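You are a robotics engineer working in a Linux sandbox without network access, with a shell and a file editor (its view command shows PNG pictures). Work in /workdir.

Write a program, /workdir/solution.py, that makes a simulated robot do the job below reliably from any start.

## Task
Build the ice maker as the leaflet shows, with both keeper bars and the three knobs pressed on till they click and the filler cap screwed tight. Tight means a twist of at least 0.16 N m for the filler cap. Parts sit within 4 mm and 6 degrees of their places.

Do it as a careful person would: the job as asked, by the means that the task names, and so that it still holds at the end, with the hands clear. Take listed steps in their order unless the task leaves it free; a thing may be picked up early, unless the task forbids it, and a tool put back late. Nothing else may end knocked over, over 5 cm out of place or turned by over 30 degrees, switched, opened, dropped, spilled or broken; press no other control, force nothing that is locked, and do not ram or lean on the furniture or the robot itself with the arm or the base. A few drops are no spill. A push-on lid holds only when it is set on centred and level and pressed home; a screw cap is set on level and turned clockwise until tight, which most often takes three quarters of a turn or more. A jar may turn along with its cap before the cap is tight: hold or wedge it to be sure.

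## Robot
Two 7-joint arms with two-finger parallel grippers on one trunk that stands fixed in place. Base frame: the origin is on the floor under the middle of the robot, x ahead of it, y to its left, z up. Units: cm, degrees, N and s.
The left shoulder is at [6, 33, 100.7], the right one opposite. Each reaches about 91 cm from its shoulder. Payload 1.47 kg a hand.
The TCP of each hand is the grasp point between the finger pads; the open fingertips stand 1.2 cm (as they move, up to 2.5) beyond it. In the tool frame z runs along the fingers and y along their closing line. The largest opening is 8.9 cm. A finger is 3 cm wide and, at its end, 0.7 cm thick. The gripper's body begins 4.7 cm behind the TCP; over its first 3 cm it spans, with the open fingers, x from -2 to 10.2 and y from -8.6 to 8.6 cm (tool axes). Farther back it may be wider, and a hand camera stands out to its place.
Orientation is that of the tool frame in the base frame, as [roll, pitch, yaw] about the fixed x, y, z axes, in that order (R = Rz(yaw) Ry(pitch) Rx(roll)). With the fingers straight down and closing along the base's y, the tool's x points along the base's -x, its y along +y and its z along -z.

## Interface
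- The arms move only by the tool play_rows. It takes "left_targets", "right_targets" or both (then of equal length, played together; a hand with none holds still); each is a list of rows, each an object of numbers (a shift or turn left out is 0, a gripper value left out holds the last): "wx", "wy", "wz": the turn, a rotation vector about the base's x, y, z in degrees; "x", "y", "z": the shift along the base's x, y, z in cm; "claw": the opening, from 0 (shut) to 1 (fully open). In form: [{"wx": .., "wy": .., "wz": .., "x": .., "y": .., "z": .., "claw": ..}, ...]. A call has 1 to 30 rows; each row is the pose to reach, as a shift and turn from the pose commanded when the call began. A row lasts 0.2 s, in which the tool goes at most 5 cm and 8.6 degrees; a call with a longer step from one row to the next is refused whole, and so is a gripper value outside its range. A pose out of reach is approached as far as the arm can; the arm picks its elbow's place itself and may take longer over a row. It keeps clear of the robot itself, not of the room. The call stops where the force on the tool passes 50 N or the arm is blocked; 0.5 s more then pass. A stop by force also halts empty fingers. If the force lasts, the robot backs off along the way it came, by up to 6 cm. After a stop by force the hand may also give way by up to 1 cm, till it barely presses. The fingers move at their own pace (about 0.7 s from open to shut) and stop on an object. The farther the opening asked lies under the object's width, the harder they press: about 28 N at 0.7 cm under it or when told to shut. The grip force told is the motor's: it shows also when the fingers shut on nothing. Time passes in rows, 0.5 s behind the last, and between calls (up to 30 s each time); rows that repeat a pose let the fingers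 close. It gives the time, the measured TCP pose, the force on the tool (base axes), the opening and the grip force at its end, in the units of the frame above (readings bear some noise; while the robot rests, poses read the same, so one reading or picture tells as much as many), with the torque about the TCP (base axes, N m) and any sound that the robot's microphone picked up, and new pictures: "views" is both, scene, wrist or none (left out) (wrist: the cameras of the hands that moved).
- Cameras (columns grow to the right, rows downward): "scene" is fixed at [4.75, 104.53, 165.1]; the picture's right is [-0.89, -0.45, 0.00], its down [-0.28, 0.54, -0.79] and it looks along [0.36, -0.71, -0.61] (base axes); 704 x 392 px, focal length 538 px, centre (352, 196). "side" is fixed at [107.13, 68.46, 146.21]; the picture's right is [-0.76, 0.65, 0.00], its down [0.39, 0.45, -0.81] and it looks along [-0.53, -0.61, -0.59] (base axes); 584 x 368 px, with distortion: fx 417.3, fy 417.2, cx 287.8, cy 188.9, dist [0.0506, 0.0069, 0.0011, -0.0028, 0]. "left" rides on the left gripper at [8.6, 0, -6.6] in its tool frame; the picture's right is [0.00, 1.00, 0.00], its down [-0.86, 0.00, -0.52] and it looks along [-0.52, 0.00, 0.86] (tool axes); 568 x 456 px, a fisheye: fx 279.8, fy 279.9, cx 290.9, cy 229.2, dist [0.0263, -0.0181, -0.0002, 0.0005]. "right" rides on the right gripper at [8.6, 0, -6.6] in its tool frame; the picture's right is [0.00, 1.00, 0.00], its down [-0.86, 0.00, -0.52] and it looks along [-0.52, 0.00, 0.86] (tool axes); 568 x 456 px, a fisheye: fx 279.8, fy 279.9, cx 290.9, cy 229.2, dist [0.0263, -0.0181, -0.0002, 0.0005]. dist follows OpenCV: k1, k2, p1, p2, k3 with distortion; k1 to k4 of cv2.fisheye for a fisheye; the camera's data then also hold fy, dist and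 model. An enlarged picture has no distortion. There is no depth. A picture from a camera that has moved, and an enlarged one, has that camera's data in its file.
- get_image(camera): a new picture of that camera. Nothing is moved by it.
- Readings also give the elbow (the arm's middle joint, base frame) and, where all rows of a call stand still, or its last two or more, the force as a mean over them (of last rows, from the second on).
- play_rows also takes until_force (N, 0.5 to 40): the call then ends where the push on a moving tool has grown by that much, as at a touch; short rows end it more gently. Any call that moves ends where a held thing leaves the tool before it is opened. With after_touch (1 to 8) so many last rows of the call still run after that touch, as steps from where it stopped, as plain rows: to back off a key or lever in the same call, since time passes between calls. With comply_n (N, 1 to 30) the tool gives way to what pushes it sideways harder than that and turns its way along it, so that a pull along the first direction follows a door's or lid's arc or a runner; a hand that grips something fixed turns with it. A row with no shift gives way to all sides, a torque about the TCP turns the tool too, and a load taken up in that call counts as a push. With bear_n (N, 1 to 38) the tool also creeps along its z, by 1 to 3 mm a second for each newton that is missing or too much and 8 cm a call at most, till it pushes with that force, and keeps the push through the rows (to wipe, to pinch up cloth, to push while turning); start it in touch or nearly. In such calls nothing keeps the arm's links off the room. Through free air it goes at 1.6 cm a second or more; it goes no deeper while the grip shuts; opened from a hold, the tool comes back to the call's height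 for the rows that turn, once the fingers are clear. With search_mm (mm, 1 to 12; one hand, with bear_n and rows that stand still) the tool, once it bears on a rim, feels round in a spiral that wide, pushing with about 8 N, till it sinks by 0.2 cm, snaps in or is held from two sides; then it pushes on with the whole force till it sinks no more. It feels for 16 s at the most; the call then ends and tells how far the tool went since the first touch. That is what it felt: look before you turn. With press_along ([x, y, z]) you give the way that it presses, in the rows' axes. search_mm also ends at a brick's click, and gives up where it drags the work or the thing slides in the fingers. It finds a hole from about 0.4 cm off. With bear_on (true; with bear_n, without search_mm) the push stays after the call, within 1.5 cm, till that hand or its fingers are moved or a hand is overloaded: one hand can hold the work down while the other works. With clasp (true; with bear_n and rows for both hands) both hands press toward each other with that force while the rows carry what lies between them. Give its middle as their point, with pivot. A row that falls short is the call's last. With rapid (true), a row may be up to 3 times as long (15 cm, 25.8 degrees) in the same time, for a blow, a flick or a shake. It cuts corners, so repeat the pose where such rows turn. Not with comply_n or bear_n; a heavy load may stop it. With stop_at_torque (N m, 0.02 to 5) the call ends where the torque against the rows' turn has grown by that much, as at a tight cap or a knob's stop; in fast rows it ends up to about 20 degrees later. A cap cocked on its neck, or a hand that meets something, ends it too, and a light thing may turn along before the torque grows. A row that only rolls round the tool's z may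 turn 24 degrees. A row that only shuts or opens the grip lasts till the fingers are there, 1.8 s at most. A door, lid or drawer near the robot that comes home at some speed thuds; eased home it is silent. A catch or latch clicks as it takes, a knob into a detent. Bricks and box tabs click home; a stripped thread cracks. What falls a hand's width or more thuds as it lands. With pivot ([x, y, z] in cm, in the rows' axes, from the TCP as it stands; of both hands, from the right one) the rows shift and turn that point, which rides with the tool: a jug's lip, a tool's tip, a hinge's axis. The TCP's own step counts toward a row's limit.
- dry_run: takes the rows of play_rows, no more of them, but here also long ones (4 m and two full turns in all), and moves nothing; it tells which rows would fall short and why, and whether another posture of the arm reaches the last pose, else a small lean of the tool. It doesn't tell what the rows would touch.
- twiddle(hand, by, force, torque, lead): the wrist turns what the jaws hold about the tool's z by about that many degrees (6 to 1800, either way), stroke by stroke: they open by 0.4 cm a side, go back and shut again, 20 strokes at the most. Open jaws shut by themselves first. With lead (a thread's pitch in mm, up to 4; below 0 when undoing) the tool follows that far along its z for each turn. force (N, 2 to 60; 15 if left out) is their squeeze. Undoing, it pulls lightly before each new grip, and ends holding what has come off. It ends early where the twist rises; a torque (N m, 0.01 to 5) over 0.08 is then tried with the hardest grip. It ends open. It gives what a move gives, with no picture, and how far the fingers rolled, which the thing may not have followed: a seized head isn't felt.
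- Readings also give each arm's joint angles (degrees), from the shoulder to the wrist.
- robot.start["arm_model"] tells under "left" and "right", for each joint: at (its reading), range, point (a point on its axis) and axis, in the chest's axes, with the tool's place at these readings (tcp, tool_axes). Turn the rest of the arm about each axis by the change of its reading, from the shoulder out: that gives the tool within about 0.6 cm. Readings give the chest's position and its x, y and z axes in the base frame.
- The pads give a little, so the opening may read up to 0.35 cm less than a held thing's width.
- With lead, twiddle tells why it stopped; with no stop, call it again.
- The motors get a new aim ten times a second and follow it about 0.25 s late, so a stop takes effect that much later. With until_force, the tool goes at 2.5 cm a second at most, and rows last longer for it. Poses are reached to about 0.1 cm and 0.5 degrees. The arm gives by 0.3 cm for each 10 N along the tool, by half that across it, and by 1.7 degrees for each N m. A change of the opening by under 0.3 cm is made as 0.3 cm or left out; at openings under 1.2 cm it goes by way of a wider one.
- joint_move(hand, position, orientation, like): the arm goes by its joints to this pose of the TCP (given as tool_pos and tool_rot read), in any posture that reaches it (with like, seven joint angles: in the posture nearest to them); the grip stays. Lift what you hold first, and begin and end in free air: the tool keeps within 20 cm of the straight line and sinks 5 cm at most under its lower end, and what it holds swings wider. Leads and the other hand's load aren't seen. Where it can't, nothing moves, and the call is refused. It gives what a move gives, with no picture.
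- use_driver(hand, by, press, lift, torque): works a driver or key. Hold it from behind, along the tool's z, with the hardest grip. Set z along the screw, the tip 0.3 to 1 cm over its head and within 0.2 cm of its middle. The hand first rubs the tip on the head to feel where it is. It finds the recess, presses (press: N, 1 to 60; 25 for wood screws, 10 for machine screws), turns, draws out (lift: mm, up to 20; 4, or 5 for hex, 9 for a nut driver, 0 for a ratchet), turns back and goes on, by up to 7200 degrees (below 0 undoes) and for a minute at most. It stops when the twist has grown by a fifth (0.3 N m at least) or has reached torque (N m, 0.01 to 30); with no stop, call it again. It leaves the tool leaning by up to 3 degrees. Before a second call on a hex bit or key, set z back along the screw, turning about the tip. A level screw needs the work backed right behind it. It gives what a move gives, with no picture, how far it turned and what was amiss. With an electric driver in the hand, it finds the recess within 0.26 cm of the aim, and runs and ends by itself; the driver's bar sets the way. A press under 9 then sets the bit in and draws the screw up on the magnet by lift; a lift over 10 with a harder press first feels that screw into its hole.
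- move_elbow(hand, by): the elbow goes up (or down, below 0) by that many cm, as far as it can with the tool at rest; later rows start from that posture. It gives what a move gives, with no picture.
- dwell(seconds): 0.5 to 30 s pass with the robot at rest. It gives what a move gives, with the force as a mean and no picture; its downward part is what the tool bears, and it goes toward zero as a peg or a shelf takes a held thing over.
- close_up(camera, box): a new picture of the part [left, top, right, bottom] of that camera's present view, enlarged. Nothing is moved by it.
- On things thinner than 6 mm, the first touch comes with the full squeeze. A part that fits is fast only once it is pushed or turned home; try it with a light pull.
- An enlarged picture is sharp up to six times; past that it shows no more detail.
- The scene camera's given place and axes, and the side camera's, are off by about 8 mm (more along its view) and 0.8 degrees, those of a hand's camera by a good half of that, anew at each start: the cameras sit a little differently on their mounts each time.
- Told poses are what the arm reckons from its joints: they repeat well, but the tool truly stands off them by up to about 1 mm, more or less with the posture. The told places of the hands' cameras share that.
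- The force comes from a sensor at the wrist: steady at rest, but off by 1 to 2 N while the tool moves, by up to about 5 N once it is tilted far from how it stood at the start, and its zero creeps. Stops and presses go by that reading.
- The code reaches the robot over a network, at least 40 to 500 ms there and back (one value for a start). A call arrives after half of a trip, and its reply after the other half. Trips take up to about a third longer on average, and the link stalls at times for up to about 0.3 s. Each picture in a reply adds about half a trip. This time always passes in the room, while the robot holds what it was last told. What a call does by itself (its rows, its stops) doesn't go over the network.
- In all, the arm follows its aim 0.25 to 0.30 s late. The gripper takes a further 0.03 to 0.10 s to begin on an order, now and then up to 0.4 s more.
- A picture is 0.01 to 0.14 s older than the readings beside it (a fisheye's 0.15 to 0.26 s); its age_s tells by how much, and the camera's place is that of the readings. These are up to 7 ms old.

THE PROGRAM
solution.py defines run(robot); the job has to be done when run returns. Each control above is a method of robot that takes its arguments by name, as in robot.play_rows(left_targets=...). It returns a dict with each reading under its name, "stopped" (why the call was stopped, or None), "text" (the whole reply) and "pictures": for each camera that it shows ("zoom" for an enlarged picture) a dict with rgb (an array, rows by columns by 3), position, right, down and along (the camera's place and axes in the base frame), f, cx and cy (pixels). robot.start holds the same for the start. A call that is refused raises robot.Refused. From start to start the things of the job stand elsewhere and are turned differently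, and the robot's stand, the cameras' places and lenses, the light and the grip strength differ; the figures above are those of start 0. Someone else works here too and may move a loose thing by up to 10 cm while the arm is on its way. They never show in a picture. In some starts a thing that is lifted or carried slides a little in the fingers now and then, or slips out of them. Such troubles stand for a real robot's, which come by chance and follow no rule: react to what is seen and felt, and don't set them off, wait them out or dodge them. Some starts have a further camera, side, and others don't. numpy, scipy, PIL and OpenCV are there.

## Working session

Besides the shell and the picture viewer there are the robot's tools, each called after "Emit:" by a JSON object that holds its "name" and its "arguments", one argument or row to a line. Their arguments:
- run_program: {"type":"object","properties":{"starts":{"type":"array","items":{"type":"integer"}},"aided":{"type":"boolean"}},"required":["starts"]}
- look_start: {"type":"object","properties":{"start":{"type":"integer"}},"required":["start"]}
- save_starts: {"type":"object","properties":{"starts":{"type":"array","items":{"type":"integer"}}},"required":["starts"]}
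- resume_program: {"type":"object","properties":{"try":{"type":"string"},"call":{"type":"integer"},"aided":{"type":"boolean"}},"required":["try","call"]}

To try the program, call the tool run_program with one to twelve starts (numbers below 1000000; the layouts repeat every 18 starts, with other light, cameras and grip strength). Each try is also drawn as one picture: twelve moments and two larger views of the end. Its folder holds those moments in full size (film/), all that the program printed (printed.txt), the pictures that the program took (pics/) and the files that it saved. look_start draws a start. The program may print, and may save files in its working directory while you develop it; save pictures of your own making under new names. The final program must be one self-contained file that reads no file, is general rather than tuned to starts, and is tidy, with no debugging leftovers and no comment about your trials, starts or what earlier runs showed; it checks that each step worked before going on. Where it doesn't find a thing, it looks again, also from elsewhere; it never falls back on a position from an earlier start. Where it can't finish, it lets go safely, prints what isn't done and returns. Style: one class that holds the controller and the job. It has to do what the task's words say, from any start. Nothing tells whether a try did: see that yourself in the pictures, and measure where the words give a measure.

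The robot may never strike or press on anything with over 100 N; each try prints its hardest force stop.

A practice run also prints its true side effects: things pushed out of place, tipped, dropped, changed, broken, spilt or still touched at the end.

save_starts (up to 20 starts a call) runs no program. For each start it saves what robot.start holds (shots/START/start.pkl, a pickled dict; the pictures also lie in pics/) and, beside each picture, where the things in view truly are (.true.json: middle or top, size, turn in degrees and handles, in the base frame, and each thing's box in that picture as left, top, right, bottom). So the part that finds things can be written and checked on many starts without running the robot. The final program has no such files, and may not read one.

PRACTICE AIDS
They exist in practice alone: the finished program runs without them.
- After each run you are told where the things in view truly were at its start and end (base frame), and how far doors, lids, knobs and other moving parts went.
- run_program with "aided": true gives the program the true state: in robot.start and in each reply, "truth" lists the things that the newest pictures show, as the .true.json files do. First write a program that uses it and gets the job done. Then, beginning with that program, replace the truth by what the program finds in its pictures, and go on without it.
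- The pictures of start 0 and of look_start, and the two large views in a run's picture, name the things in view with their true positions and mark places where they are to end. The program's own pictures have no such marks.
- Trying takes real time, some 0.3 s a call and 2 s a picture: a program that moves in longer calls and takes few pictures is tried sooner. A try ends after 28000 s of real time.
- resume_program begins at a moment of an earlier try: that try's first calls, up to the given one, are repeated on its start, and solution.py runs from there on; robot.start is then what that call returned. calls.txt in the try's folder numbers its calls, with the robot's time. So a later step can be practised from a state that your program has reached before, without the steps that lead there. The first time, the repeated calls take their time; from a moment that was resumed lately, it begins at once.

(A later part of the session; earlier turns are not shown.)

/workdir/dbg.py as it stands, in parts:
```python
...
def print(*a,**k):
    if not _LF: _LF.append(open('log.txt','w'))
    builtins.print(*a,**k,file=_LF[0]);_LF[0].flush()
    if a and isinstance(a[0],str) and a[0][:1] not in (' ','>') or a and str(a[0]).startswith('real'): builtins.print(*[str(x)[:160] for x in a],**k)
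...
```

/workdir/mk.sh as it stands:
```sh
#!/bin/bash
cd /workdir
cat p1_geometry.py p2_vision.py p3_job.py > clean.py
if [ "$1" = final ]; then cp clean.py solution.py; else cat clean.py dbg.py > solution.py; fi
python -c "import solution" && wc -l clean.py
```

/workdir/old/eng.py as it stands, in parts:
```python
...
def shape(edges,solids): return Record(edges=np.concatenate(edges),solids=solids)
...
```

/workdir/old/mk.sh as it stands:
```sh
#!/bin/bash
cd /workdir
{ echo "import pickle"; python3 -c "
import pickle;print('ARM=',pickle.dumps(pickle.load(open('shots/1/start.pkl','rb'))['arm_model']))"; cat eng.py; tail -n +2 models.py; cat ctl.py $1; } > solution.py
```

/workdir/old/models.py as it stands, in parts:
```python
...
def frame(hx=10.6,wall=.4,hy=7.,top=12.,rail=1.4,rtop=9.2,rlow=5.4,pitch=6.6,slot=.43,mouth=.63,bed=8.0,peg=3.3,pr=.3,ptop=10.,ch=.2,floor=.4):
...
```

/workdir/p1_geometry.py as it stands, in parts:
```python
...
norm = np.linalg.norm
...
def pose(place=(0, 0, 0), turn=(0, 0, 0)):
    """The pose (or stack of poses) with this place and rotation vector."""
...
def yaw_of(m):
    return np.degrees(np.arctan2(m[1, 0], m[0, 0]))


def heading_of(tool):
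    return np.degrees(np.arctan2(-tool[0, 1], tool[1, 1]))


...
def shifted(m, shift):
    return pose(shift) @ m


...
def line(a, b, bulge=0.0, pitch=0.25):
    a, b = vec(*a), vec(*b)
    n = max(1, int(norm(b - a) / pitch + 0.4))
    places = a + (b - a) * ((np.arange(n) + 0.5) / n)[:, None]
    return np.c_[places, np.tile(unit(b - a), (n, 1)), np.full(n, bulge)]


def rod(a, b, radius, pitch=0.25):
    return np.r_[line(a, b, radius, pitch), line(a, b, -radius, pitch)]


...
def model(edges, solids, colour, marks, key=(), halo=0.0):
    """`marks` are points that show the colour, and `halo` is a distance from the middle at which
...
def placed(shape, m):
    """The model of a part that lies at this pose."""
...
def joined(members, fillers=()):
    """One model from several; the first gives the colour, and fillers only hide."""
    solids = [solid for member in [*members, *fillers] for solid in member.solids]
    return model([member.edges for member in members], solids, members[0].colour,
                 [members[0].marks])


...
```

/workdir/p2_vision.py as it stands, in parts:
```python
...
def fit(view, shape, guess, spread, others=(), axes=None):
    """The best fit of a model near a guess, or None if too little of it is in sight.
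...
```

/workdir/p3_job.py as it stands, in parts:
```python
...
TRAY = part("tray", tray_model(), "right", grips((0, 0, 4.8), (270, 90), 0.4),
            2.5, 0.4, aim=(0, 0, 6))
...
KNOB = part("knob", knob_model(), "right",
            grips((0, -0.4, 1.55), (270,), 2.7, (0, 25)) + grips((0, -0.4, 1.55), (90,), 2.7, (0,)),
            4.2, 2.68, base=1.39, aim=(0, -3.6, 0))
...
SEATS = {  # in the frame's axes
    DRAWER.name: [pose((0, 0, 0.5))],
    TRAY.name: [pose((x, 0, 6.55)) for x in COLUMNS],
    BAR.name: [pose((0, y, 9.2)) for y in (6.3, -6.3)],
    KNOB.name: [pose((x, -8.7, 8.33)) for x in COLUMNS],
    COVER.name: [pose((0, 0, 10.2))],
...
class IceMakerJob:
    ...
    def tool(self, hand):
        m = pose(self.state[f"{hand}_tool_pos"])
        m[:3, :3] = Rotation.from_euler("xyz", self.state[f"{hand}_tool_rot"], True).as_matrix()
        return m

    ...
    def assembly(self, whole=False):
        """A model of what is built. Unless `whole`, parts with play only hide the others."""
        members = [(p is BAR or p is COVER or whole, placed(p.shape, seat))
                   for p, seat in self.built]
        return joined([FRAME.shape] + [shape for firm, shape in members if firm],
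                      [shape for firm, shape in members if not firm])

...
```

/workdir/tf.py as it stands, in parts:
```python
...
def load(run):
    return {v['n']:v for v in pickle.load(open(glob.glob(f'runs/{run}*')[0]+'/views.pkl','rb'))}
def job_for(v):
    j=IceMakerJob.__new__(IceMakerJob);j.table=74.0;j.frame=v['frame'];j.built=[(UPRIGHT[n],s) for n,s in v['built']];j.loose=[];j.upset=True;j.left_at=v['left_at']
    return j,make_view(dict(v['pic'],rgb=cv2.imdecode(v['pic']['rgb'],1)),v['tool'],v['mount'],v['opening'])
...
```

```bash
cd /workdir; cat raw.py; python - <<'E'
import cv2,numpy as np
ims=[cv2.imread('runs/025_start105/f%03d.jpg'%n) for n in (64,71,72,77)]
h=600
ims=[cv2.resize(i,(int(i.shape[1]*h/i.shape[0]),h)) for i in ims]
w=max(i.shape[1] for i in ims)
ims=[np.pad(i,((0,0),(0,w-i.shape[1]),(0,0))) for i in ims]
cv2.imwrite('v/a.png',np.vstack([np.hstack(ims[:2]),np.hstack(ims[2:])]))
E
```

```text
# raw.py out cols scale run:n[:boost] ...
import sys,pickle,glob,cv2,numpy as np
out,cols,sc=sys.argv[1],int(sys.argv[2]),float(sys.argv[3]);ims=[];C={}
for a in sys.argv[4:]:
    r,n,*b=a.split(':')
    if r not in C: C[r]={l['n']:l for l in pickle.load(open(glob.glob(f'runs/{r}*')[0]+'/views.pkl','rb'))}
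    im=cv2.imdecode(C[r][int(n)]['pic']['rgb'],1)[...,::-1].copy()
    if b: im=(np.clip(im/160.,0,1)**.6*255).astype(np.uint8)
    s=int(568*sc);k=s/max(im.shape[:2]);im=cv2.resize(im,None,fx=k,fy=k,interpolation=cv2.INTER_AREA);t=np.zeros((s,s,3),np.uint8);t[:im.shape[0],:im.shape[1]]=im[:s,:s]
    cv2.putText(t,a[4:],(3,12),0,.4,(0,255,255));ims.append(t)
while len(ims)%cols: ims.append(ims[0]*0)
cv2.imwrite(out,np.vstack([np.hstack(ims[i:i+cols]) for i in range(0,len(ims),cols)]))
```

View /workdir/v/a.png

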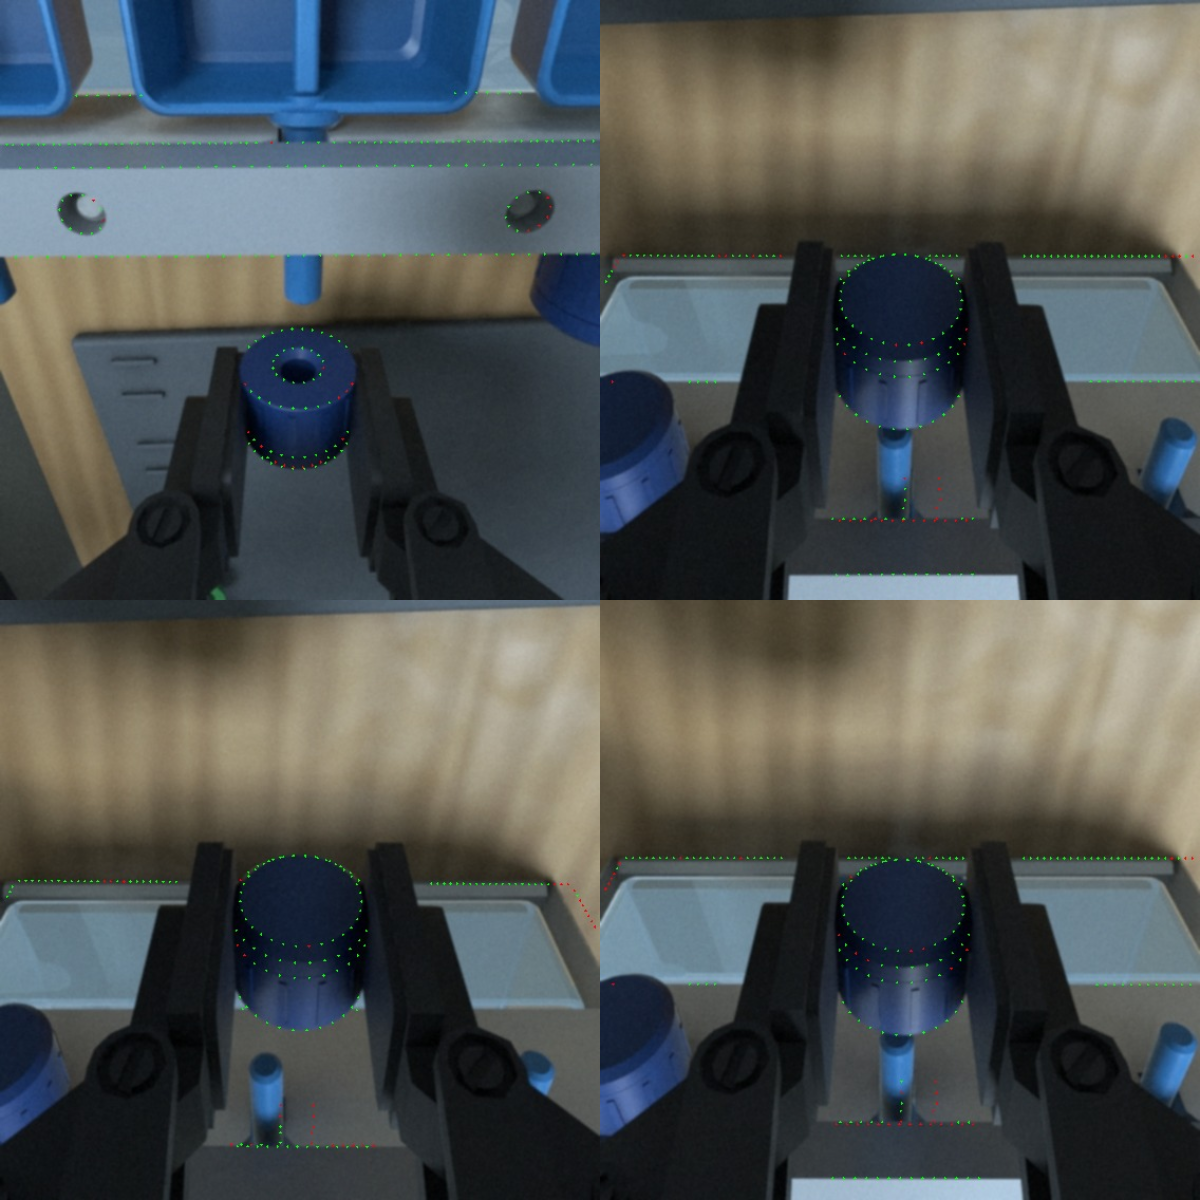

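```bash
cd /workdir; cat p2_vision.py
```

```text
# ---------------------------------------------------------------------------- vision

BINS = 8  # edge directions told apart; one more map holds a colour


def make_view(picture, tool, mount, opening):
    image = cv2.GaussianBlur(picture["rgb"].astype(np.float32), (0, 0), 0.7)
    grain = np.median(contrast(image[:, 1:] - image[:, :-1], image[:, 1:]))
    return Record(image=image, f=picture["f"], centre=vec(picture["cx"], picture["cy"]),
                  tool=tool, camera=tool @ mount, opening=opening,
                  faint=max(0.006, 1.2 * grain))


def project(view, points):
    local = (points - view.camera[:3, 3]) @ view.camera[:3, :3]
    return view.centre + view.f * local[..., :2] / np.maximum(local[..., 2:], 1e-3)


def sample(image, pixels):
    pixels = pixels.astype(np.float32)
    return cv2.remap(image, pixels[..., 0], pixels[..., 1], cv2.INTER_LINEAR,
                     borderMode=cv2.BORDER_REPLICATE)


def contrast(change, colour):
    return norm(change, axis=-1) / (norm(colour, axis=-1) + 60)


def blueness(image):
    return (image[..., 2] - image[..., 0]) / (image[..., 2] + image[..., 0] + 10)


def has_colour(image, colour):
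    """How well each pixel shows the colour, from 0 to 1."""
    red, green, blue = np.moveaxis(image, -1, 0)
    if colour == "blue":
        level = (blueness(image) - 0.1) / 0.1
    elif colour == "green":
        level = ((green - np.maximum(red, blue)) / (green + 10) - 0.08) / 0.1
    else:
        level = (0.24 - abs(blueness(image))) / 0.08
    return np.clip(level, 0, 1)


def feature_maps(image, colour):
    """Edge strength by direction of the edge's normal, and the colour, each from 0 to 1."""
    gx, gy = cv2.Sobel(image, -1, 1, 0) / 8, cv2.Sobel(image, -1, 0, 1) / 8
    u = cv2.GaussianBlur((gx * gx - gy * gy).sum(2), (0, 0), 0.7)
    v = cv2.GaussianBlur((2 * gx * gy).sum(2), (0, 0), 0.7)
    size = np.hypot(u, v) + 1e-6
    strength = size / (norm(image, axis=2) + 60) ** 2
    strength = strength / (strength + 0.02 ** 2)
    maps = [strength * np.clip((u * np.cos(a) + v * np.sin(a)) / size, 0, 1) ** 2
            for a in np.arange(BINS) * 2 * np.pi / BINS]
    return np.array(maps + [has_colour(image, colour)], np.float32)


def direction_bin(tangent):
    normal = np.arctan2(tangent[..., 0], -tangent[..., 1])
    return np.round(normal * BINS / np.pi).astype(int) % BINS


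def widened(maps, radius):
    """The maps made tolerant of a shift by this many pixels."""
    radius = max(1, round(radius))
    disc = cv2.getStructuringElement(cv2.MORPH_ELLIPSE, (2 * radius + 1,) * 2)
    edges = [cv2.GaussianBlur(cv2.dilate(m, disc), (0, 0), 0.7 * radius) for m in maps[:BINS]]
    return np.array(edges + [cv2.GaussianBlur(maps[BINS], (0, 0), 0.7 * radius)])


def hidden(points, eye, solids, grow):
    """Which points have one of the solids, grown by that much, between them and the eye."""
    out = np.zeros(len(points), bool)
    for solid in solids:
        room = solid[:, 3] + grow - points @ solid[:, :3].T
        rate = (eye - points) @ solid[:, :3].T
        t = room / np.where(abs(rate) < 1e-9, 1e-9, rate)
        enter = np.where(rate < 0, t, 0).max(1)
        out |= enter < np.where(rate >= 0, t, 1).min(1).clip(None, 1)
    return out


def in_sight(view, points, blockers):
    """Which points are in the picture and not behind the hand or a (solids, pose, grow)."""
    eye = view.camera[:3, 3]
    pixels = project(view, points)
    seen = ((pixels > 4) & (pixels < vec(*view.image.shape[1::-1]) - 5)).all(1)
    for solids, m, grow in [(hand_solids(view.opening), view.tool, 0.12), *blockers]:
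        back = inv(m)
        seen[seen] = ~hidden(carried(back, points[seen]), carried(back, eye), solids, grow)
    return seen


def outline(edges, m, eye):
    """Places and tangents of a model's edge points as they show from the eye."""
    places, tangents, bulge = carried(m, edges[:, :3]), edges[:, 3:6] @ m[:3, :3].T, edges[:, 6:]
    toward = eye - places
    toward -= tangents * (toward * tangents).sum(1, keepdims=True)
    distance = norm(toward, axis=1, keepdims=True) + 1e-9
    toward /= distance
    sine = np.clip(bulge / distance, -0.9, 0.9)
    offset = np.cross(tangents, toward) * np.sqrt(1 - sine ** 2) + toward * sine
    return places + bulge * offset, tangents


def visible_edges(view, shape, m, others):
    eye = view.camera[:3, 3]
    places, tangents = outline(shape.edges, m, eye)
    blockers = [(shape.solids, m, -0.04)] + [(o.solids, at, 0.05) for o, at in others]
    across = abs((unit(places - eye) * tangents).sum(1)) < 0.93
    return np.flatnonzero(across & in_sight(view, places, blockers))


def visible_marks(view, shape, m, others):
    marks = carried(m, shape.marks)
    return marks[in_sight(view, marks, [(o.solids, at, 0.05) for o, at in others])]


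def nearest_edges(view, places, tangents, reach):
    """For each model point its normal in the picture, the offset of the edge along that normal
    (pixels, within reach) and that edge's strength."""
    pixels = project(view, places)
    along = unit(project(view, places + 0.01 * tangents) - pixels)
    normals = along[:, ::-1] * (-1, 1)
    offsets = np.arange(-reach - 1, reach + 1.01, 0.5)
    rays = pixels[:, None] + offsets[None, :, None] * normals[:, None]
    profile = sum(sample(view.image, rays + k * along[:, None]) for k in (-1.5, 0, 1.5)) / 3
    slope = contrast(profile[:, 2:] - profile[:, :-2], profile[:, 1:-1])
    before, here, after = slope[:, :-2], slope[:, 1:-1], slope[:, 2:]
    strength = np.clip(here / view.faint - 1, 0, None)
    strength = strength / (strength + 4) * ((here > before) & (here >= after))
    offsets = offsets[2:-2]
    best = np.arange(len(places)), (strength * np.exp(-1.4 * (offsets / reach) ** 2)).argmax(1)
    a, b, c = before[best], here[best], after[best]
    fine = 0.25 * np.clip((a - c) / np.minimum(a - 2 * b + c, -1e-9), -1, 1)
    return normals, offsets[best[1]] + fine, strength[best]


def pixel_size(view, m):
    """Centimetres to a pixel at a pose's place."""
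    return max(6, (m[:3, 3] - view.camera[:3, 3]) @ view.camera[:3, 2]) / view.f


def displaced(guess, axes, offset):
    """The guess (or a stack) shifted along and turned about these axes by six numbers."""
    return axes @ pose(offset[..., :3], offset[..., 3:]) @ inv(axes) @ guess


def rough_offsets(view, shape, guess, spread, axes, others):
    """A few likely offsets from the guess, by a random search that narrows in rounds."""
    index = visible_edges(view, shape, guess, others)
    if len(index) < 12:
        return []
    random = np.random.default_rng(0)
    places, tangents = outline(shape.edges[random.permutation(index)[:140]], guess,
                               view.camera[:3, 3])
    layer = direction_bin(project(view, places + 0.01 * tangents) - project(view, places))
    marks = visible_marks(view, shape, guess, others)
    weights = np.r_[np.full(len(places), 1 / len(places)),
                    np.full(len(marks), 0.3 / max(1, len(marks)))]
    layer = np.r_[layer, np.full(len(marks), BINS)]
    points = carried(inv(guess), np.r_[places, marks])
    half = cv2.resize(view.image, None, fx=0.5, fy=0.5, interpolation=cv2.INTER_AREA)
    maps = feature_maps(half, shape.colour)
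    lever = np.sqrt((norm(places - axes[:3, 3], axis=1) ** 2).mean())
    per_cm = np.repeat([1, np.degrees(1 / lever)], 3)

    def scores(offsets, tolerant):
        poses = displaced(guess, axes, offsets)
        moved = points @ poses[:, :3, :3].transpose(0, 2, 1) + poses[:, None, :3, 3]
        pixels = np.clip(project(view, moved) / 2 + 0.25, 0, vec(*half.shape[1::-1]) - 1)
        columns, rows = np.moveaxis(pixels.astype(int), -1, 0)
        prior = 0.01 * ((offsets / spread) ** 2).sum(1)
        return tolerant[layer, rows, columns] @ weights - prior

    offsets = random.normal(size=(3000, 6)) * spread
    offsets[0] = 0
    for tolerance in (0.2, 0.12, 0.06):
        tolerant = widened(maps, tolerance / pixel_size(view, guess) / 2)
        for _ in range(2):
            best = offsets[np.argsort(-scores(offsets, tolerant))[:40]]
            step = np.minimum(0.5 * spread, tolerance * per_cm)
            children = np.repeat(best, 20, axis=0) + random.normal(size=(800, 6)) * step
            offsets = np.r_[best, children]
    kept = []
    for offset in best:
        if all(norm((offset - other) / per_cm) > 0.25 for other in kept):
            kept.append(offset)
    return kept[:3]


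def polish(view, shape, guess, spread, axes, others, offset):
    """Least-squares fit of the model's edges to the picture's, and how well they then agree."""
    eye = view.camera[:3, 3]
    size = pixel_size(view, guess)
    slack = max(1.1, 0.04 / size)
    for step, reach in enumerate(np.array([5, 4, 3, 2.5, 2, 2, 2]) * slack):
        m = displaced(guess, axes, offset)
        if step % 3 == 0:
            index = visible_edges(view, shape, m, others)
            if len(index) < 12:
                return None
        places, tangents = outline(shape.edges[index], m, eye)
        normals, miss, strength = nearest_edges(view, places, tangents, round(reach))
        pixels = project(view, places)
        pull = np.stack([((project(view, places + 1e-4 * e) - pixels) * normals).sum(1) / 1e-4
                         for e in np.eye(3)], 1)
        twist = np.radians(np.cross(places - carried(axes, offset[:3]), pull))
        jacobian = np.c_[pull @ axes[:3, :3], twist @ axes[:3, :3]]
        weight = strength / (1 + (miss / (0.3 * reach)) ** 2)
        weight *= min(1, 40 / (weight.sum() + 1e-9)) / (0.5 * slack) ** 2
        certainty = jacobian.T @ (jacobian * weight[:, None])
        offset = offset + np.linalg.solve(certainty + np.diag(spread ** -2),
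                                          jacobian.T @ (weight * miss) - offset / spread ** 2)
    m = displaced(guess, axes, offset)
    agrees = (abs(miss) < slack) & (strength > 0.08)
    key = agrees[shape.key[index]].mean() if shape.key[index].sum() > 5 else None
    marks = visible_marks(view, shape, m, others)
    tint = has_colour(sample(view.image, project(view, marks)[None]), shape.colour).mean() \
        if len(marks) else 1.0
    bonus = 0.1 * (key or 0)
    if shape.halo:  # a small round part, on which ribs and shading give faint edges everywhere
        bonus = 0.5 * (strength * agrees).mean() - 0.22
        middle = carried(m, shape.marks.mean(0))
        halo = project(view, ring(middle, shape.halo, unit(eye - middle), 12)[:, :3])
        tint -= has_colour(sample(view.image, halo[None]), shape.colour).mean()
    match = agrees.sum() / (len(index) + 10) - 0.005 * ((offset / spread) ** 2).sum()
    return Record(pose=m, offset=offset, agreement=agrees.mean(), count=len(index), tint=tint,
                  key=key, certainty=certainty, match=match, score=match + 0.3 * tint + bonus)


def best_of(fits):
    return max(filter(None, fits), key=lambda found: found.score, default=None)


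def favoured(*fits):
    """The first of the fits, unless the edges of a later one match clearly better."""
    best = None
    for found in filter(None, fits):
        if best is None or found.match > best.match + 0.05:
            best = found
    return best


def fit(view, shape, guess, spread, others=(), axes=None):
    """The best fit of a model near a guess, or None if too little of it is in sight.

    `spread` tells how far off the guess may be: three shifts along and three turns about `axes`
    (the base's axes at the guess's place unless given). `others` are (model, pose) in the way.
    """
    axes = pose(guess[:3, 3]) if axes is None else axes
    spread = vec(*spread)

    def best_from(offsets):
        return best_of(polish(view, shape, guess, spread, axes, others, o) for o in offsets)

    best = best_from(rough_offsets(view, shape, guess, spread, axes, others))
    if best is None or not 0.4 < best.agreement < 0.9:
        return best
    nudges = np.diag(np.minimum(spread, 0.12))[np.argsort(-spread[:3], kind="stable")[:2]]
    return best_of([best, best_from(best.offset + np.r_[nudges, -nudges])])


def table_grid(centre, radius, height, cell):
    """Points of a level square grid: rows run along y and columns along x."""
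    steps = np.arange(-radius, radius, cell)
    x, y = np.meshgrid(centre[0] + steps, centre[1] + steps)
    return np.dstack([x, y, np.full_like(x, height)])


def scan(view, shape, rest, centre, radius, yaws, count):
    """The likeliest poses of a part that lies as `rest` does, at any place and of these yaws.

    The picture is laid out flat at each height at which the model has level edges, and the
    model's points are summed there for all places at once.
    """
    cell, margin = 0.25, 56
    places, tangents = outline(shape.edges, rest, rest[:3, 3] + Z * 60)
    back = inv(rest)
    usable = ~hidden(carried(back, places), carried(back, rest[:3, 3] + Z * 60), shape.solids,
                     -0.04) & (abs(tangents[:, 2]) < 0.7)
    index = np.random.default_rng(0).permutation(np.flatnonzero(usable))[:110]
    marks = carried(rest, shape.marks)
    points = np.r_[places[index], marks] - rest[:3, 3] * (1, 1, 0)
    weights = np.r_[np.full(len(index), 1 / len(index)), np.full(len(marks), 0.4 / len(marks))]
    if shape.halo:
        points = np.r_[points, ring(points[len(index):].mean(0), shape.halo, Z, 12)[:, :3]]
        weights = np.r_[weights, np.full(12, -0.05)]
    heights = np.round(points[:, 2])
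    maps = {}
    for height in np.unique(heights):
        grid = table_grid(centre, radius, points[heights == height, 2].mean(), cell / 2)
        pixels = project(view, grid)
        inside = ((pixels > 0) & (pixels < view.image.shape[1::-1])).all(2)
        layers = widened(feature_maps(sample(view.image, pixels), shape.colour), 1) * inside
        maps[height] = np.pad(layers[:, ::2, ::2], ((0, 0), (margin,) * 2, (margin,) * 2))
    grid = grid[::2, ::2]
    n = len(grid)
    best, best_yaw = np.zeros((n, n), np.float32), np.zeros((n, n))
    for yaw in yaws:
        spin = pose(turn=Z * yaw)
        cells = np.round(carried(spin, points)[:, :2] / cell).astype(int) + margin
        layers = np.r_[direction_bin(carried(spin, tangents[index])),
                       np.full(len(points) - len(index), BINS)]
        total = np.zeros((n, n), np.float32)
        for (column, row), height, layer, weight in zip(cells, heights, layers, weights):
            cv2.scaleAdd(maps[height][layer, row:row + n, column:column + n], weight, total, total)
        best_yaw[total > best] = yaw
        best = np.maximum(best, total)
    peaks = np.argwhere((best == cv2.dilate(best, np.ones((13, 13)))) & (best > 0.5))
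    peaks = sorted(map(tuple, peaks), key=lambda peak: -best[peak])[:count]
    level = shifted(rest, rest[:3, 3] * (-1, -1, 0))
    return [pose(grid[peak] * (1, 1, 0), Z * best_yaw[peak]) @ level for peak in peaks]


def distinct(things, apart):
    """The records by falling score, without those that lie this near to a better one."""
    kept = []
    for thing in sorted(things, key=lambda t: -t.score):
        if all(norm((thing.pose - other.pose)[:2, 3]) > apart for other in kept):
            kept.append(thing)
    return kept
```

```bash
cd /workdir; cat p1_geometry.py; cat tf.py
```

```text
"""Builds the ice maker: drawer, trays, keeper bars, knobs, cover, strainer and filler cap.

Every part has an edge model, which is searched for and fitted in the pictures of the hand
cameras. Poses are 4x4 matrices; units are cm, degrees and N.
"""
from types import SimpleNamespace as Record

import cv2
import numpy as np
from scipy.optimize import least_squares
from scipy.spatial.transform import Rotation

# ---------------------------------------------------------------------------- geometry

X, Y, Z = np.eye(3)
inv = np.linalg.inv
norm = np.linalg.norm


def vec(*values):
    return np.array(values, float)


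def unit(v):
    return v / np.maximum(norm(v, axis=-1, keepdims=True), 1e-9)


def pose(place=(0, 0, 0), turn=(0, 0, 0)):
    """The pose (or stack of poses) with this place and rotation vector."""
    place, turn = np.broadcast_arrays(np.array(place, float), np.array(turn, float))
    m = np.zeros(place.shape[:-1] + (4, 4))
    m[..., :3, :3] = Rotation.from_rotvec(turn.copy(), degrees=True).as_matrix()
    m[..., :3, 3] = place
    m[..., 3, 3] = 1
    return m


def turn_of(m):
    return Rotation.from_matrix(m[:3, :3]).as_rotvec(degrees=True)


def yaw_of(m):
    return np.degrees(np.arctan2(m[1, 0], m[0, 0]))


def heading_of(tool):
    return np.degrees(np.arctan2(-tool[0, 1], tool[1, 1]))


def angle_between(u, v):
    return np.degrees(np.arccos(np.clip(unit(u) @ unit(v), -1, 1)))


def carried(m, points):
    return np.asarray(points, float) @ m[:3, :3].T + m[:3, 3]


def shifted(m, shift):
    return pose(shift) @ m


def raised_to(m, height):
    return shifted(m, Z * max(0, height - m[2, 3]))


def levelled(m, height=None):
    return pose((*m[:2, 3], m[2, 3] if height is None else height), Z * yaw_of(m))


def spun(m, yaw):
    """The pose turned about the upright through its own place."""
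    return pose(m[:3, 3], Z * yaw) @ shifted(m, -m[:3, 3])


def gap(a, b):
    """Distance and angle between two poses."""
    return norm(a[:3, 3] - b[:3, 3]), norm(turn_of(b @ inv(a)))


def is_near(a, b, distance, angle):
    return all(np.less(gap(a, b), (distance, angle)))


def between(a, b, share):
    m = pose(turn=turn_of(b @ inv(a)) * share) @ a
    m[:3, 3] = a[:3, 3] + (b[:3, 3] - a[:3, 3]) * share
    return m


def downward(place, heading, lean=0):
    """A tool pose, fingers down, with the camera looking toward `heading`.

    A positive lean tips the fingers toward the side that the camera rides on.
    """
    return pose(place, Z * heading) @ pose(turn=Y * (180 + lean))


def rectangle(x0, x1, y0, y1, z=0):
    """Points about a centimetre apart that fill a level rectangle."""
    xs, ys = (np.linspace(a, b, round(b - a) + 1) for a, b in ((x0, x1), (y0, y1)))
    return vec(*[(x, y, z) for x in xs for y in ys])


def swivel(joints):
    """How far (radians) the elbow is swung from upright round the line from shoulder to wrist."""
    along = unit(joints[4] - joints[0])
    up, elbow = unit(Z - along * along[2]), joints[3] - joints[0]
    return np.arctan2(elbow @ np.cross(up, along), elbow @ up)


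# ---------------------------------------------------------------------------- part models
# An edge point is a row (place, tangent, bulge). With a bulge it stands for the outline of a
# rod of that radius round the place. A solid is a convex set of rows (normal, offset).

def line(a, b, bulge=0.0, pitch=0.25):
    a, b = vec(*a), vec(*b)
    n = max(1, int(norm(b - a) / pitch + 0.4))
    places = a + (b - a) * ((np.arange(n) + 0.5) / n)[:, None]
    return np.c_[places, np.tile(unit(b - a), (n, 1)), np.full(n, bulge)]


def rod(a, b, radius, pitch=0.25):
    return np.r_[line(a, b, radius, pitch), line(a, b, -radius, pitch)]


def ring(centre, radius, axis=Z, n=32):
    u = unit(np.cross(axis, X if abs(axis[0]) < 0.5 else Y))
    v = np.cross(axis, u)
    a = (np.arange(n)[:, None] + 0.5) * 2 * np.pi / n
    return np.c_[vec(*centre) + radius * (np.cos(a) * u + np.sin(a) * v),
                 np.cos(a) * v - np.sin(a) * u, np.zeros(n)]


def rim(hx, hy, z, corner, bulges=(0,)):
    """The four sides of a level rectangle, short of its corners. A bulge above 0 is outward."""
    sides = [((s * hx, s * (corner - hy), z), (s * hx, s * (hy - corner), z)) for s in (-1, 1)]
    sides += [((s * (hx - corner), s * hy, z), (s * (corner - hx), s * hy, z)) for s in (-1, 1)]
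    return np.concatenate([line(a, b, bulge) for a, b in sides for bulge in bulges])


def box(x0, x1, y0, y1, z0, z1):
    corners = vec((x0, y0, z0), (x1, y1, z1))
    return np.c_[np.r_[np.eye(3), -np.eye(3)], np.r_[corners.max(0), -corners.min(0)]]


def drum(a, b, radius):
    a, b = vec(*a), vec(*b)
    axis = unit(b - a)
    normals = ring((0, 0, 0), 1, axis, 16)[:, :3]
    return np.r_[np.c_[normals, normals @ a + 0.98 * radius],
                 [np.r_[axis, axis @ b], np.r_[-axis, -axis @ a]]]


def model(edges, solids, colour, marks, key=(), halo=0.0):
    """`marks` are points that show the colour, and `halo` is a distance from the middle at which
    it does not show. `key` edges tell which way round a part lies."""
    rows = np.concatenate([*edges, *key])
    is_key = np.arange(len(rows)) >= sum(len(e) for e in edges)
    return Record(edges=rows, key=is_key, solids=solids, colour=colour, halo=halo,
                  marks=np.concatenate(marks)[:, :3])


def frame_model():
    """Origin under the middle; the drawer opening faces -y."""
    edges, marks = [], []
    solids = [box(-10.6, 10.6, -6.2, 7, 0, 0.5), box(-10.6, 10.6, 6.6, 7, 0, 7.9)]
    for s in (-1, 1):
        solids += [box(s * 10.2, s * 10.6, -7, 7, 0, 12),
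                   box(-10.6, 10.6, s * 5.6, s * 7, 5.4, 7.9)]
        edges += [line((s * x, -6.8, z), (s * x, 6.8, z))
                  for x, z in ((10.6, 12), (10.2, 12), (10.6, 0))]
        edges += [line((-10.2, s * 5.6, 5.4), (10.2, s * 5.6, 5.4)),
                  line((-10.6, s * 7, 0), (10.6, s * 7, 0))]
        marks += [line((-9, s * 6.3, 7), (9, s * 6.3, 7), pitch=2)]
        for t in (-1, 1):
            edges += [line((s * 10.6, t * 7, 0.2), (s * 10.6, t * 7, 11.7)),
                      line((s * 10.2, t * 7, 9.5), (s * 10.2, t * 7, 11.7)),
                      rod((t * 3.3, s * 6.3, 9.3), (t * 3.3, s * 6.3, 9.85), 0.3, 0.15)]
            for a, b in ((0.68, 5.92), (7.28, 10.2)):
                solids.append(box(t * a, t * b, s * 5.6, s * 7, 7.9, 9.2))
                edges += [line((t * (a + 0.1), s * y, 9.2), (t * (b - 0.1), s * y, 9.2))
                          for y in (5.6, 7)]
            for x in (-6.6, 0, 6.6):
                edges.append(line((x + t * 0.68, s * 5.7, 9.2), (x + t * 0.68, s * 6.9, 9.2)))
                edges += [line((x + t * 0.43, s * y, 8.1), (x + t * 0.43, s * y, 8.9))
                          for y in (5.6, 7)]
    edges.append(line((-10.2, -7, 5.4), (10.2, -7, 5.4)))
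    return model(edges, solids, "plain", marks)


def drawer_model():
    """Origin under the middle of the bin; the handle is at -y."""
    handle = [rod((s * 2.39, -7.89, 1.6), (s * 2.39, -7.89, 2.7), 0.1) for s in (-1, 1)]
    for z in (1.4, 2.95):
        handle.append(rod((-2.1, -7.89, z), (2.1, -7.89, z), 0.1))
        handle += [rod((s * 2.39, -7.6, z), (s * 2.39, -6.75, z), 0.1) for s in (-1, 1)]
    solids = [box(-2.49, 2.49, -7.89, -6.6, 1.4, 2.95), box(-2.39, 2.39, -7.99, -6.6, 1.4, 2.95),
              box(-2.39, 2.39, -7.89, -6.6, 1.3, 3.05)]
    edges = [rim(9.98, 6.59, 4.35, 0.8), rim(9.7, 6.31, 4.3, 0.5), rim(9.72, 6.37, 0.23, 0.8)]
    return model(edges, solids, "blue", [line((-2, -7.4, 2.6), (2, -7.4, 2.6), pitch=0.5)], handle)


def tray_model():
    """Origin under the middle of the cups; the long shaft points to -y."""
    lip = rim(2.715, 5.22, 2.12, 0.7, (0.095, -0.095))
    edges = [lip[abs(lip[:, 0]) > 0.8], rim(2.35, 4.8, 0.05, 0.6, (0.1,)),
             rod((0, -7, 1.77), (0, -5.75, 1.77), 0.4), rod((0, 5.75, 1.77), (0, 6.8, 1.77), 0.4),
             ring((0, 6.92, 1.77), 0.37, Y, 10), rod((0, -2.2, 3.32), (0, 2.2, 3.32), 0.21)]
    for s in (-1, 1):
        edges += [rod((0, s * 2.3, 2.35), (0, s * 2.3, 3.15), 0.21),
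                  rod((0, s * 2.8, 1.98), (0, s * 4.8, 1.98), 0.21),
                  ring((0, s * 5.42, 1.77), 0.68, Y, 12)]
        edges += [rod((s * 0.45, y, 1.95), (s * 2.2, y, 1.95), 0.13) for y in (-2.6, 0, 2.6)]
    key = [rod((0, -9, 1.77), (0, -7.3, 1.77), 0.4), ring((0, -9.18, 1.77), 0.37, Y, 10)]
    solids = [box(-2.5, 2.5, -4.9, 4.9, 0.1, 1), box(-2.63, 2.63, -5.13, 5.13, 1, 1.76),
              box(-0.17, 0.17, -2.4, 2.4, 0, 3.36), box(-0.17, 0.17, -5.3, 5.3, 0, 2),
              drum((0, -9.18, 1.77), (0, -5.3, 1.77), 0.4),
              drum((0, 5.3, 1.77), (0, 6.92, 1.77), 0.4)]
    marks = [line((x, -4, 1.5), (x, 4, 1.5), pitch=2) for x in (-1.5, 1.5)]
    marks.append(line((0, -9, 1.77), (0, -7.2, 1.77), pitch=0.4))
    return model(edges, solids, "blue", marks, key)


def bar_model():
    """Origin under the middle; the bar runs along x and its holes along z."""
    edges = [rim(10.02, 0.72, z, 0.15) for z in (0.05, 1.18)]
    edges += [line((x, y, 0.1), (x, y, 1.1)) for x in (-10.02, 10.02) for y in (-0.72, 0.72)]
    return model(edges, [box(-10.02, 10.02, -0.72, 0.72, 0.05, 1.18)], "plain",
                 [line((-9.6, 0, 0.8), (9.6, 0, 0.8), pitch=2.2)],
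                 [ring((x, 0, 1.18), 0.32, Z, 12) for x in (-3.3, 3.3)])


def knob_model():
    """Origin in the middle; the bore opens toward +y, and a seam runs round the other end."""
    edges = [rod((0, -0.6, 0), (0, 0.9, 0), 1.38, 0.12), ring((0, -1.1, 0), 1.18, Y)]
    edges += [ring((0, y, 0), 1.38, Y) for y in (-0.9, -0.48, 1.11)]
    solids = [drum((0, -0.9, 0), (0, 1.11, 0), 1.38), drum((0, -1.1, 0), (0, 1.1, 0), 1.17)]
    return model(edges, solids, "blue", [ring((0, y, 0), 0.7, Y, 4) for y in (-0.5, 0.5)],
                 [ring((0, 1.11, 0), 0.61, Y, 16)], halo=2.2)


def cover_model():
    """Origin in the middle of the skirt's lower edge."""
    edges = [rim(10.73, 7.13, 1.8, 0.6, (0.285,)), rim(11, 7.4, 0, 0.7),
             rod((0, 0, 2.3), (0, 0, 3.7), 2.1), ring((0, 0, 4), 2.09)]
    solids = [box(-11, 11, -7.4, 7.4, 0, 1.8), box(-10.73, 10.73, -7.13, 7.13, 0, 2.08),
              drum((0, 0, 2), (0, 0, 4), 2.09)]
    return model(edges, solids, "plain", [ring((0, 0, 2), 5.5, Z, 10)], [ring((0, 0, 4), 1.64)])


def strainer_model():
    """Origin under the basket; the stem points up."""
    edges = [ring((0, 0, 1.73), 1.97, Z, 64), ring((0, 0, 1.5), 1.97, Z, 40),
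             ring((0, 0, 1.73), 1.34, Z, 40), ring((0, 0, 0.1), 1.55, Z, 48),
             rod((0, 0, 0.3), (0, 0, 1.4), 1.55, 0.15)]
    key = [rod((0, 0, 1.8), (0, 0, 2.8), 0.51, 0.15), ring((0, 0, 2.94), 0.46, Z, 16)]
    solids = [drum((0, 0, 1.5), (0, 0, 1.73), 1.97), drum((0, 0, 0.1), (0, 0, 1.73), 1.55),
              drum((0, 0, 1.73), (0, 0, 2.94), 0.48)]
    return model(edges, solids, "green", [ring((0, 0, 1.7), 1.65, Z, 10)], key)


def cap_model():
    """Origin in the middle of the open end."""
    edges = [rod((0, 0, 0.3), (0, 0, 2.6), 2.5, 0.15), ring((0, 0, 0), 2.5, Z, 48),
             ring((0, 0, 2.86), 2.5, Z, 48), ring((0, 0, 3.08), 2.31, Z, 48)]
    solids = [drum((0, 0, 0), (0, 0, 2.86), 2.5), drum((0, 0, 0), (0, 0, 3.08), 2.31)]
    return model(edges, solids, "blue", [ring((0, 0, 2.5), 1.8, Z, 10)], halo=3.6)


def placed(shape, m):
    """The model of a part that lies at this pose."""
    edges = np.c_[carried(m, shape.edges[:, :3]), shape.edges[:, 3:6] @ m[:3, :3].T,
                  shape.edges[:, 6]]
    solids = [(solid * (1, 1, 1, -1)) @ inv(m) * (1, 1, 1, -1) for solid in shape.solids]
    return model([edges[~shape.key]], solids, shape.colour, [carried(m, shape.marks)],
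                 [edges[shape.key]], shape.halo)


def joined(members, fillers=()):
    """One model from several; the first gives the colour, and fillers only hide."""
    solids = [solid for member in [*members, *fillers] for solid in member.solids]
    return model([member.edges for member in members], solids, members[0].colour,
                 [members[0].marks])


# ---------------------------------------------------------------------------- the hand

FULL_OPENING = 8.9
CAMERA_MOUNT = pose((8.6, 0, -6.6), Y * -31.1) @ pose(turn=Z * 90)


def fingertip(opening):
    """How far the fingertips stand beyond the TCP."""
    return 2.5 - 1.3 * (opening / FULL_OPENING) ** 2.5


def hand_solids(opening):
    """What hides things from the hand's own camera, in tool axes."""
    half, tip = opening / 2, fingertip(opening)
    solids = [box(-2, 2.6, -4.5, 4.5, -9, -4.7)]
    for s in (-1, 1):
        solids += [box(-1.5, 1.5, s * half, s * (half + 0.75), -3, tip),
                   box(-1.5, 1.5, s * half, s * (half + 1.3), -3, tip - 1.8),
                   box(-1.8, 1.8, s * half, s * (half + 2.8), -5, tip - 4)]
    return solids


def hand_outline(opening, closed):
    """Points over the hand's leading faces, in tool axes, that must stay clear while it grips."""
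    half, tip, body = opening / 2, fingertip(closed), 6.6 + opening / 4.5
    side = np.r_[rectangle(-1.5, 1.5, half, half + 0.8, tip),
                 rectangle(-1.5, 1.5, half + 1.3, half + 1.3, tip - 2),
                 rectangle(-1.8, 1.8, half + 2.6, half + 2.6, -2)]
    return np.r_[side, side * (1, -1, 1), rectangle(-2, 2, -body, body, -4.7),
                 rectangle(3, 5, -4.5, 4.5, -4.7), rectangle(6, 10.2, -2.5, 2.5, -4.7),
                 rectangle(11.5, 11.5, -2.5, 2.5, -7)]


def clearance(points, solids):
    return min((points @ s[:, :3].T - s[:, 3]).max(1).min() for s in solids)



import sys,pickle,glob,time,cv2,numpy as np
from clean import *
def load(run):
    return {v['n']:v for v in pickle.load(open(glob.glob(f'runs/{run}*')[0]+'/views.pkl','rb'))}
def job_for(v):
    j=IceMakerJob.__new__(IceMakerJob);j.table=74.0;j.frame=v['frame'];j.built=[(UPRIGHT[n],s) for n,s in v['built']];j.loose=[];j.upset=True;j.left_at=v['left_at']
    return j,make_view(dict(v['pic'],rgb=cv2.imdecode(v['pic']['rgb'],1)),v['tool'],v['mount'],v['opening'])
if __name__=='__main__':
    V=load(sys.argv[1])
    for n in map(int,sys.argv[2:]):
        j,view=job_for(V[n]);t=[t for t in V[n]['truth'] if t['name'].endswith('frame')][0];print(n,t['centre'],t['yaw'])
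        last=j.frame;asm=j.assembly();full=joined([FRAME.shape]+[placed(p.shape,s) for p,s in j.built if p is not DRAWER])
        for name,m in (('asm',asm),('full',full)):
            t0=time.time();c=scan(view,m,pose(Z*74),last[:2,3],25,yaw_of(last)+np.arange(-87,90,3),6)
            for g in c+[pose((*t['centre'][:2],74),Z*t['yaw'])]:
                f=fit(view,asm,g,(.5,.5,.04,.1,.1,2));print('  ',name,np.round(g[:2,3],1),round(yaw_of(g)),f and (np.round(f.pose[:2,3],1),round(f.agreement,2),f.count))
```

```bash
cd /workdir; cp p1_geometry.py old/p1_025.py; cp p2_vision.py old/p2_025.py; cp p3_job.py old/p3_025.py
cat > ta.py <<'E'
import sys,glob,pickle
from tf import *
SH=model([rod((0,-8.8,1.77),(0,-7.2,1.77),0.4,0.12)],[], "blue",[line((0,-9,1.77),(0,-7.2,1.77))])
rng=np.random.default_rng(1)
for d in sorted(glob.glob('runs/02[2-5]_*')):
    try: V=load(d[5:])
    except Exception as e: continue
    for n,v in V.items():
        if not v['held'] or v['held'][0]!='knob' or v['wide']: continue
        rev=abs(((heading_of(v['tool'])-yaw_of(v['frame'])-90)+180)%360-180)<90
        if not rev and rng.random()>.25: continue
        j,view=job_for(v)
        bars=[t for t in v['truth'] if t['name'].endswith('bar')]
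        trays=[t for t in v['truth'] if t['name'].endswith('tray')]
        others=[(KNOB.shape,view.tool@v['held'][1])]
        old=j.assembly()
        new=joined([old]+[placed(SH,s) for p,s in j.built if p is TRAY])
        out=[]
        for m in (old,new):
            for off in ((0,0),(.5,0),(-.5,.3)):
                g=shifted(j.frame,(*off,0))
                f=fit(view,m,g,(.5,.5,.04,.1,.1,2),others)
                k=v['held'][1];kp=view.tool@k
                seat=min(SEATS['knob'],key=lambda s:norm((j.frame@s-kp)[:2,3]))
                out.append('%5.2f %5.2f a%.2f n%3d'%(*((f.pose@seat-j.frame@seat)[:2,3]),f.agreement,f.count) if f else 'None')
            out.append('||')
        print(d[5:],n,'REV' if rev else '   ',' | '.join(out),flush=True)
E
./mk.sh; timeout 550 python ta.py
```

```text
1781 clean.py
022_start61 41      0.00 -0.06 a0.83 n187 |  0.00 -0.06 a0.83 n187 | -0.00 -0.06 a0.84 n187 | || |  0.05 -0.05 a0.81 n203 |  0.05 -0.05 a0.82 n203 |  0.04 -0.05 a0.82 n203 | ||
022_start68 49      0.05 -0.02 a0.90 n193 |  0.05 -0.02 a0.96 n193 |  0.05 -0.02 a0.92 n193 | || |  0.03 -0.01 a0.88 n215 |  0.03 -0.02 a0.90 n216 |  0.03 -0.01 a0.92 n216 | ||
022_start71 37     -0.02  0.01 a0.79 n211 |  0.01  0.00 a0.79 n213 |  0.03  0.01 a0.81 n215 | || | -0.00  0.00 a0.81 n230 | -0.00  0.00 a0.81 n230 | -0.00  0.00 a0.83 n230 | ||
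022_start73 34      0.09 -0.01 a0.97 n277 |  0.09 -0.01 a0.97 n277 |  0.07 -0.02 a0.97 n277 | || |  0.09 -0.01 a0.92 n329 |  0.09 -0.01 a0.92 n329 |  0.09 -0.01 a0.92 n329 | ||
023_start88 73 REV  0.46 -0.06 a0.81 n141 |  0.75 -0.06 a0.82 n146 | -0.98  0.06 a0.69 n137 | || | -0.83 -0.06 a0.75 n165 |  0.74 -0.06 a0.77 n170 | -0.83 -0.06 a0.73 n165 | ||
023_start88 103 REV  1.40 -0.27 a0.23 n101 |  1.56 -0.85 a0.16 n113 | -0.74  0.68 a0.18 n 73 | || |  1.96 -0.07 a0.24 n118 |  1.93 -0.16 a0.27 n119 | -2.13 -0.57 a0.14 n135 | ||
023_start88 110 REV  0.36  0.43 a0.21 n 90 |  1.26  0.48 a0.25 n 91 |  0.36  0.34 a0.30 n 93 | || |  1.12  0.29 a0.24 n117 |  1.91  0.48 a0.28 n103 | -2.22 -0.39 a0.16 n137 | ||
023_start88 111 REV  1.31  0.32 a0.22 n 92 |  1.30  0.50 a0.22 n 90 | -0.39  0.65 a0.25 n 69 | || |  1.43  0.33 a0.25 n108 |  2.01  0.54 a0.23 n 96 | -2.11 -0.45 a0.11 n138 | ||
023_start88 116 REV  1.36 -0.48 a0.31 n 99 |  1.33 -0.48 a0.30 n 99 | -0.29  1.52 a0.50 n 64 | || |  1.45 -0.49 a0.26 n110 |  2.02 -0.47 a0.27 n112 | -2.10 -0.54 a0.19 n135 | ||
023_start88 117 REV -1.55 -0.10 a0.30 n105 |  1.34 -0.18 a0.24 n 95 | -0.60  1.51 a0.47 n 68 | || | -1.43  0.04 a0.20 n111 |  2.13 -0.22 a0.18 n126 | -2.24 -0.12 a0.17 n138 | ||
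023_start90 60      0.02 -0.02 a0.94 n196 |  0.02 -0.02 a0.94 n196 |  0.02 -0.02 a0.94 n196 | || |  0.03 -0.01 a0.93 n248 |  0.03 -0.01 a0.93 n248 |  0.03 -0.01 a0.93 n248 | ||
023_start96 46      0.04  0.04 a0.78 n188 |  0.04  0.03 a0.76 n189 |  0.04  0.04 a0.78 n188 | || | -0.03  0.03 a0.79 n209 | -0.03  0.03 a0.78 n209 | -0.03  0.04 a0.79 n209 | ||
024_start102 46     -0.03 -0.05 a0.78 n192 | -0.06 -0.06 a0.81 n192 | -0.06 -0.06 a0.80 n192 | || | -0.01 -0.05 a0.77 n207 | -0.01 -0.05 a0.77 n207 | -0.01 -0.05 a0.78 n207 | ||
024_start103 63     -0.05 -0.03 a0.87 n239 | -0.05 -0.04 a0.88 n239 | -0.08 -0.03 a0.88 n238 | || | -0.03 -0.02 a0.90 n262 | -0.03 -0.02 a0.89 n262 | -0.03 -0.02 a0.90 n262 | ||
024_start103 72 REV  0.01  0.23 a0.95 n 55 |  0.01  0.24 a0.91 n 55 |  0.01  0.23 a0.91 n 55 | || |  0.05 -0.01 a0.90 n 81 |  0.05  0.25 a0.96 n 81 |  0.05 -0.01 a0.90 n 81 | ||
024_start103 75 REV -0.03  0.14 a0.91 n 55 | -0.06 -0.01 a0.91 n 53 | -0.03  0.14 a0.91 n 55 | || |  0.01  0.03 a0.98 n 82 |  0.01  0.15 a0.90 n 82 |  0.01  0.14 a0.90 n 82 | ||
024_start103 76 REV -0.01  0.18 a0.89 n 55 |  0.01  0.17 a0.89 n 56 | -0.01  0.17 a0.89 n 55 | || |  0.03  0.21 a0.94 n 83 |  0.04  0.00 a0.90 n 84 |  0.04  0.20 a0.93 n 83 | ||
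024_start103 84 REV -0.00 -0.06 a0.84 n 55 | -0.01  0.14 a0.84 n 55 | -0.02  0.15 a0.93 n 55 | || |  0.02 -0.08 a0.90 n 81 |  0.02  0.13 a0.93 n 82 |  0.02  0.13 a0.93 n 82 | ||
025_start101 44 REV  0.44  0.09 a0.69 n131 |  0.78  0.22 a0.66 n131 | -0.79  0.05 a0.67 n128 | || |  0.70  0.11 a0.66 n159 |  0.82  0.10 a0.67 n159 | -0.80  0.05 a0.66 n154 | ||
025_start101 47 REV  0.38  0.09 a0.75 n122 |  0.56  0.11 a0.72 n121 | -1.16  0.05 a0.80 n127 | || |  0.78  0.10 a0.72 n148 |  0.78  0.10 a0.72 n148 | -0.84  0.06 a0.71 n148 | ||
025_start101 55 REV -0.00 -0.03 a0.84 n 82 |  0.01 -0.02 a0.83 n 81 |  0.00 -0.03 a0.83 n 81 | || |  0.02 -0.03 a0.85 n107 |  0.02 -0.03 a0.86 n107 |  0.02 -0.04 a0.86 n107 | ||
025_start103 50 REV  0.00  0.15 a0.91 n 55 |  0.01  0.11 a0.93 n 55 |  0.06  0.15 a0.95 n 55 | || |  0.03  0.12 a0.93 n 81 |  0.03  0.12 a0.93 n 81 |  0.03  0.13 a0.91 n 81 | ||
025_start103 59      0.06 -0.02 a0.95 n362 |  0.06 -0.02 a0.94 n362 |  0.06 -0.02 a0.95 n362 | || |  0.06 -0.02 a0.94 n418 |  0.06 -0.02 a0.94 n418 |  0.06 -0.02 a0.94 n418 | ||
025_start103 68 REV  0.03  0.08 a0.96 n 53 |  0.03  0.08 a0.98 n 53 |  0.03  0.08 a0.96 n 53 | || |  0.04 -0.03 a0.92 n 78 |  0.04  0.09 a0.95 n 79 |  0.04  0.09 a0.95 n 79 | ||
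025_start105 64     -0.01  0.03 a0.96 n178 |  0.00  0.03 a0.92 n177 | -0.01  0.03 a0.94 n178 | || |  0.04  0.03 a0.90 n192 |  0.04  0.03 a0.91 n192 |  0.02  0.03 a0.90 n192 | ||
025_start105 71 REV  0.50 -0.01 a0.74 n136 |  0.81 -0.01 a0.76 n138 | -0.64 -0.02 a0.75 n128 | || | -0.75 -0.03 a0.71 n156 |  0.81 -0.01 a0.72 n165 | -0.74  0.10 a0.67 n152 | ||
025_start105 72 REV  0.09  1.40 a0.72 n 92 |  0.18  1.39 a0.77 n 91 | -0.05  1.40 a0.74 n 91 | || |  0.06  1.51 a0.69 n120 |  0.06  1.39 a0.66 n119 |  0.06  1.38 a0.66 n119 | ||
025_start105 73 REV -0.09 -0.04 a0.66 n154 |  1.71  0.01 a0.63 n178 | -0.09 -0.03 a0.66 n154 | || | -0.07 -0.03 a0.64 n179 |  1.57 -0.00 a0.59 n187 | -0.07 -0.03 a0.64 n179 | ||
025_start105 77 REV -0.48 -0.05 a0.75 n133 |  0.51 -0.02 a0.77 n138 | -0.67 -0.05 a0.75 n134 | || | -0.73 -0.05 a0.75 n160 |  0.92 -0.01 a0.69 n168 | -0.73 -0.05 a0.74 n160 | ||
025_start107 38      0.07  0.01 a0.97 n276 |  0.06  0.01 a0.95 n274 |  0.06  0.01 a0.95 n274 | || |  0.07  0.01 a0.93 n329 |  0.07  0.01 a0.92 n329 |  0.07  0.01 a0.94 n329 | ||
025_start107 41      0.04 -0.04 a0.77 n213 |  0.04 -0.04 a0.77 n213 |  0.04 -0.04 a0.77 n213 | || |  0.08 -0.03 a0.76 n232 |  0.08 -0.03 a0.77 n232 |  0.09 -0.03 a0.76 n233 | ||
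```

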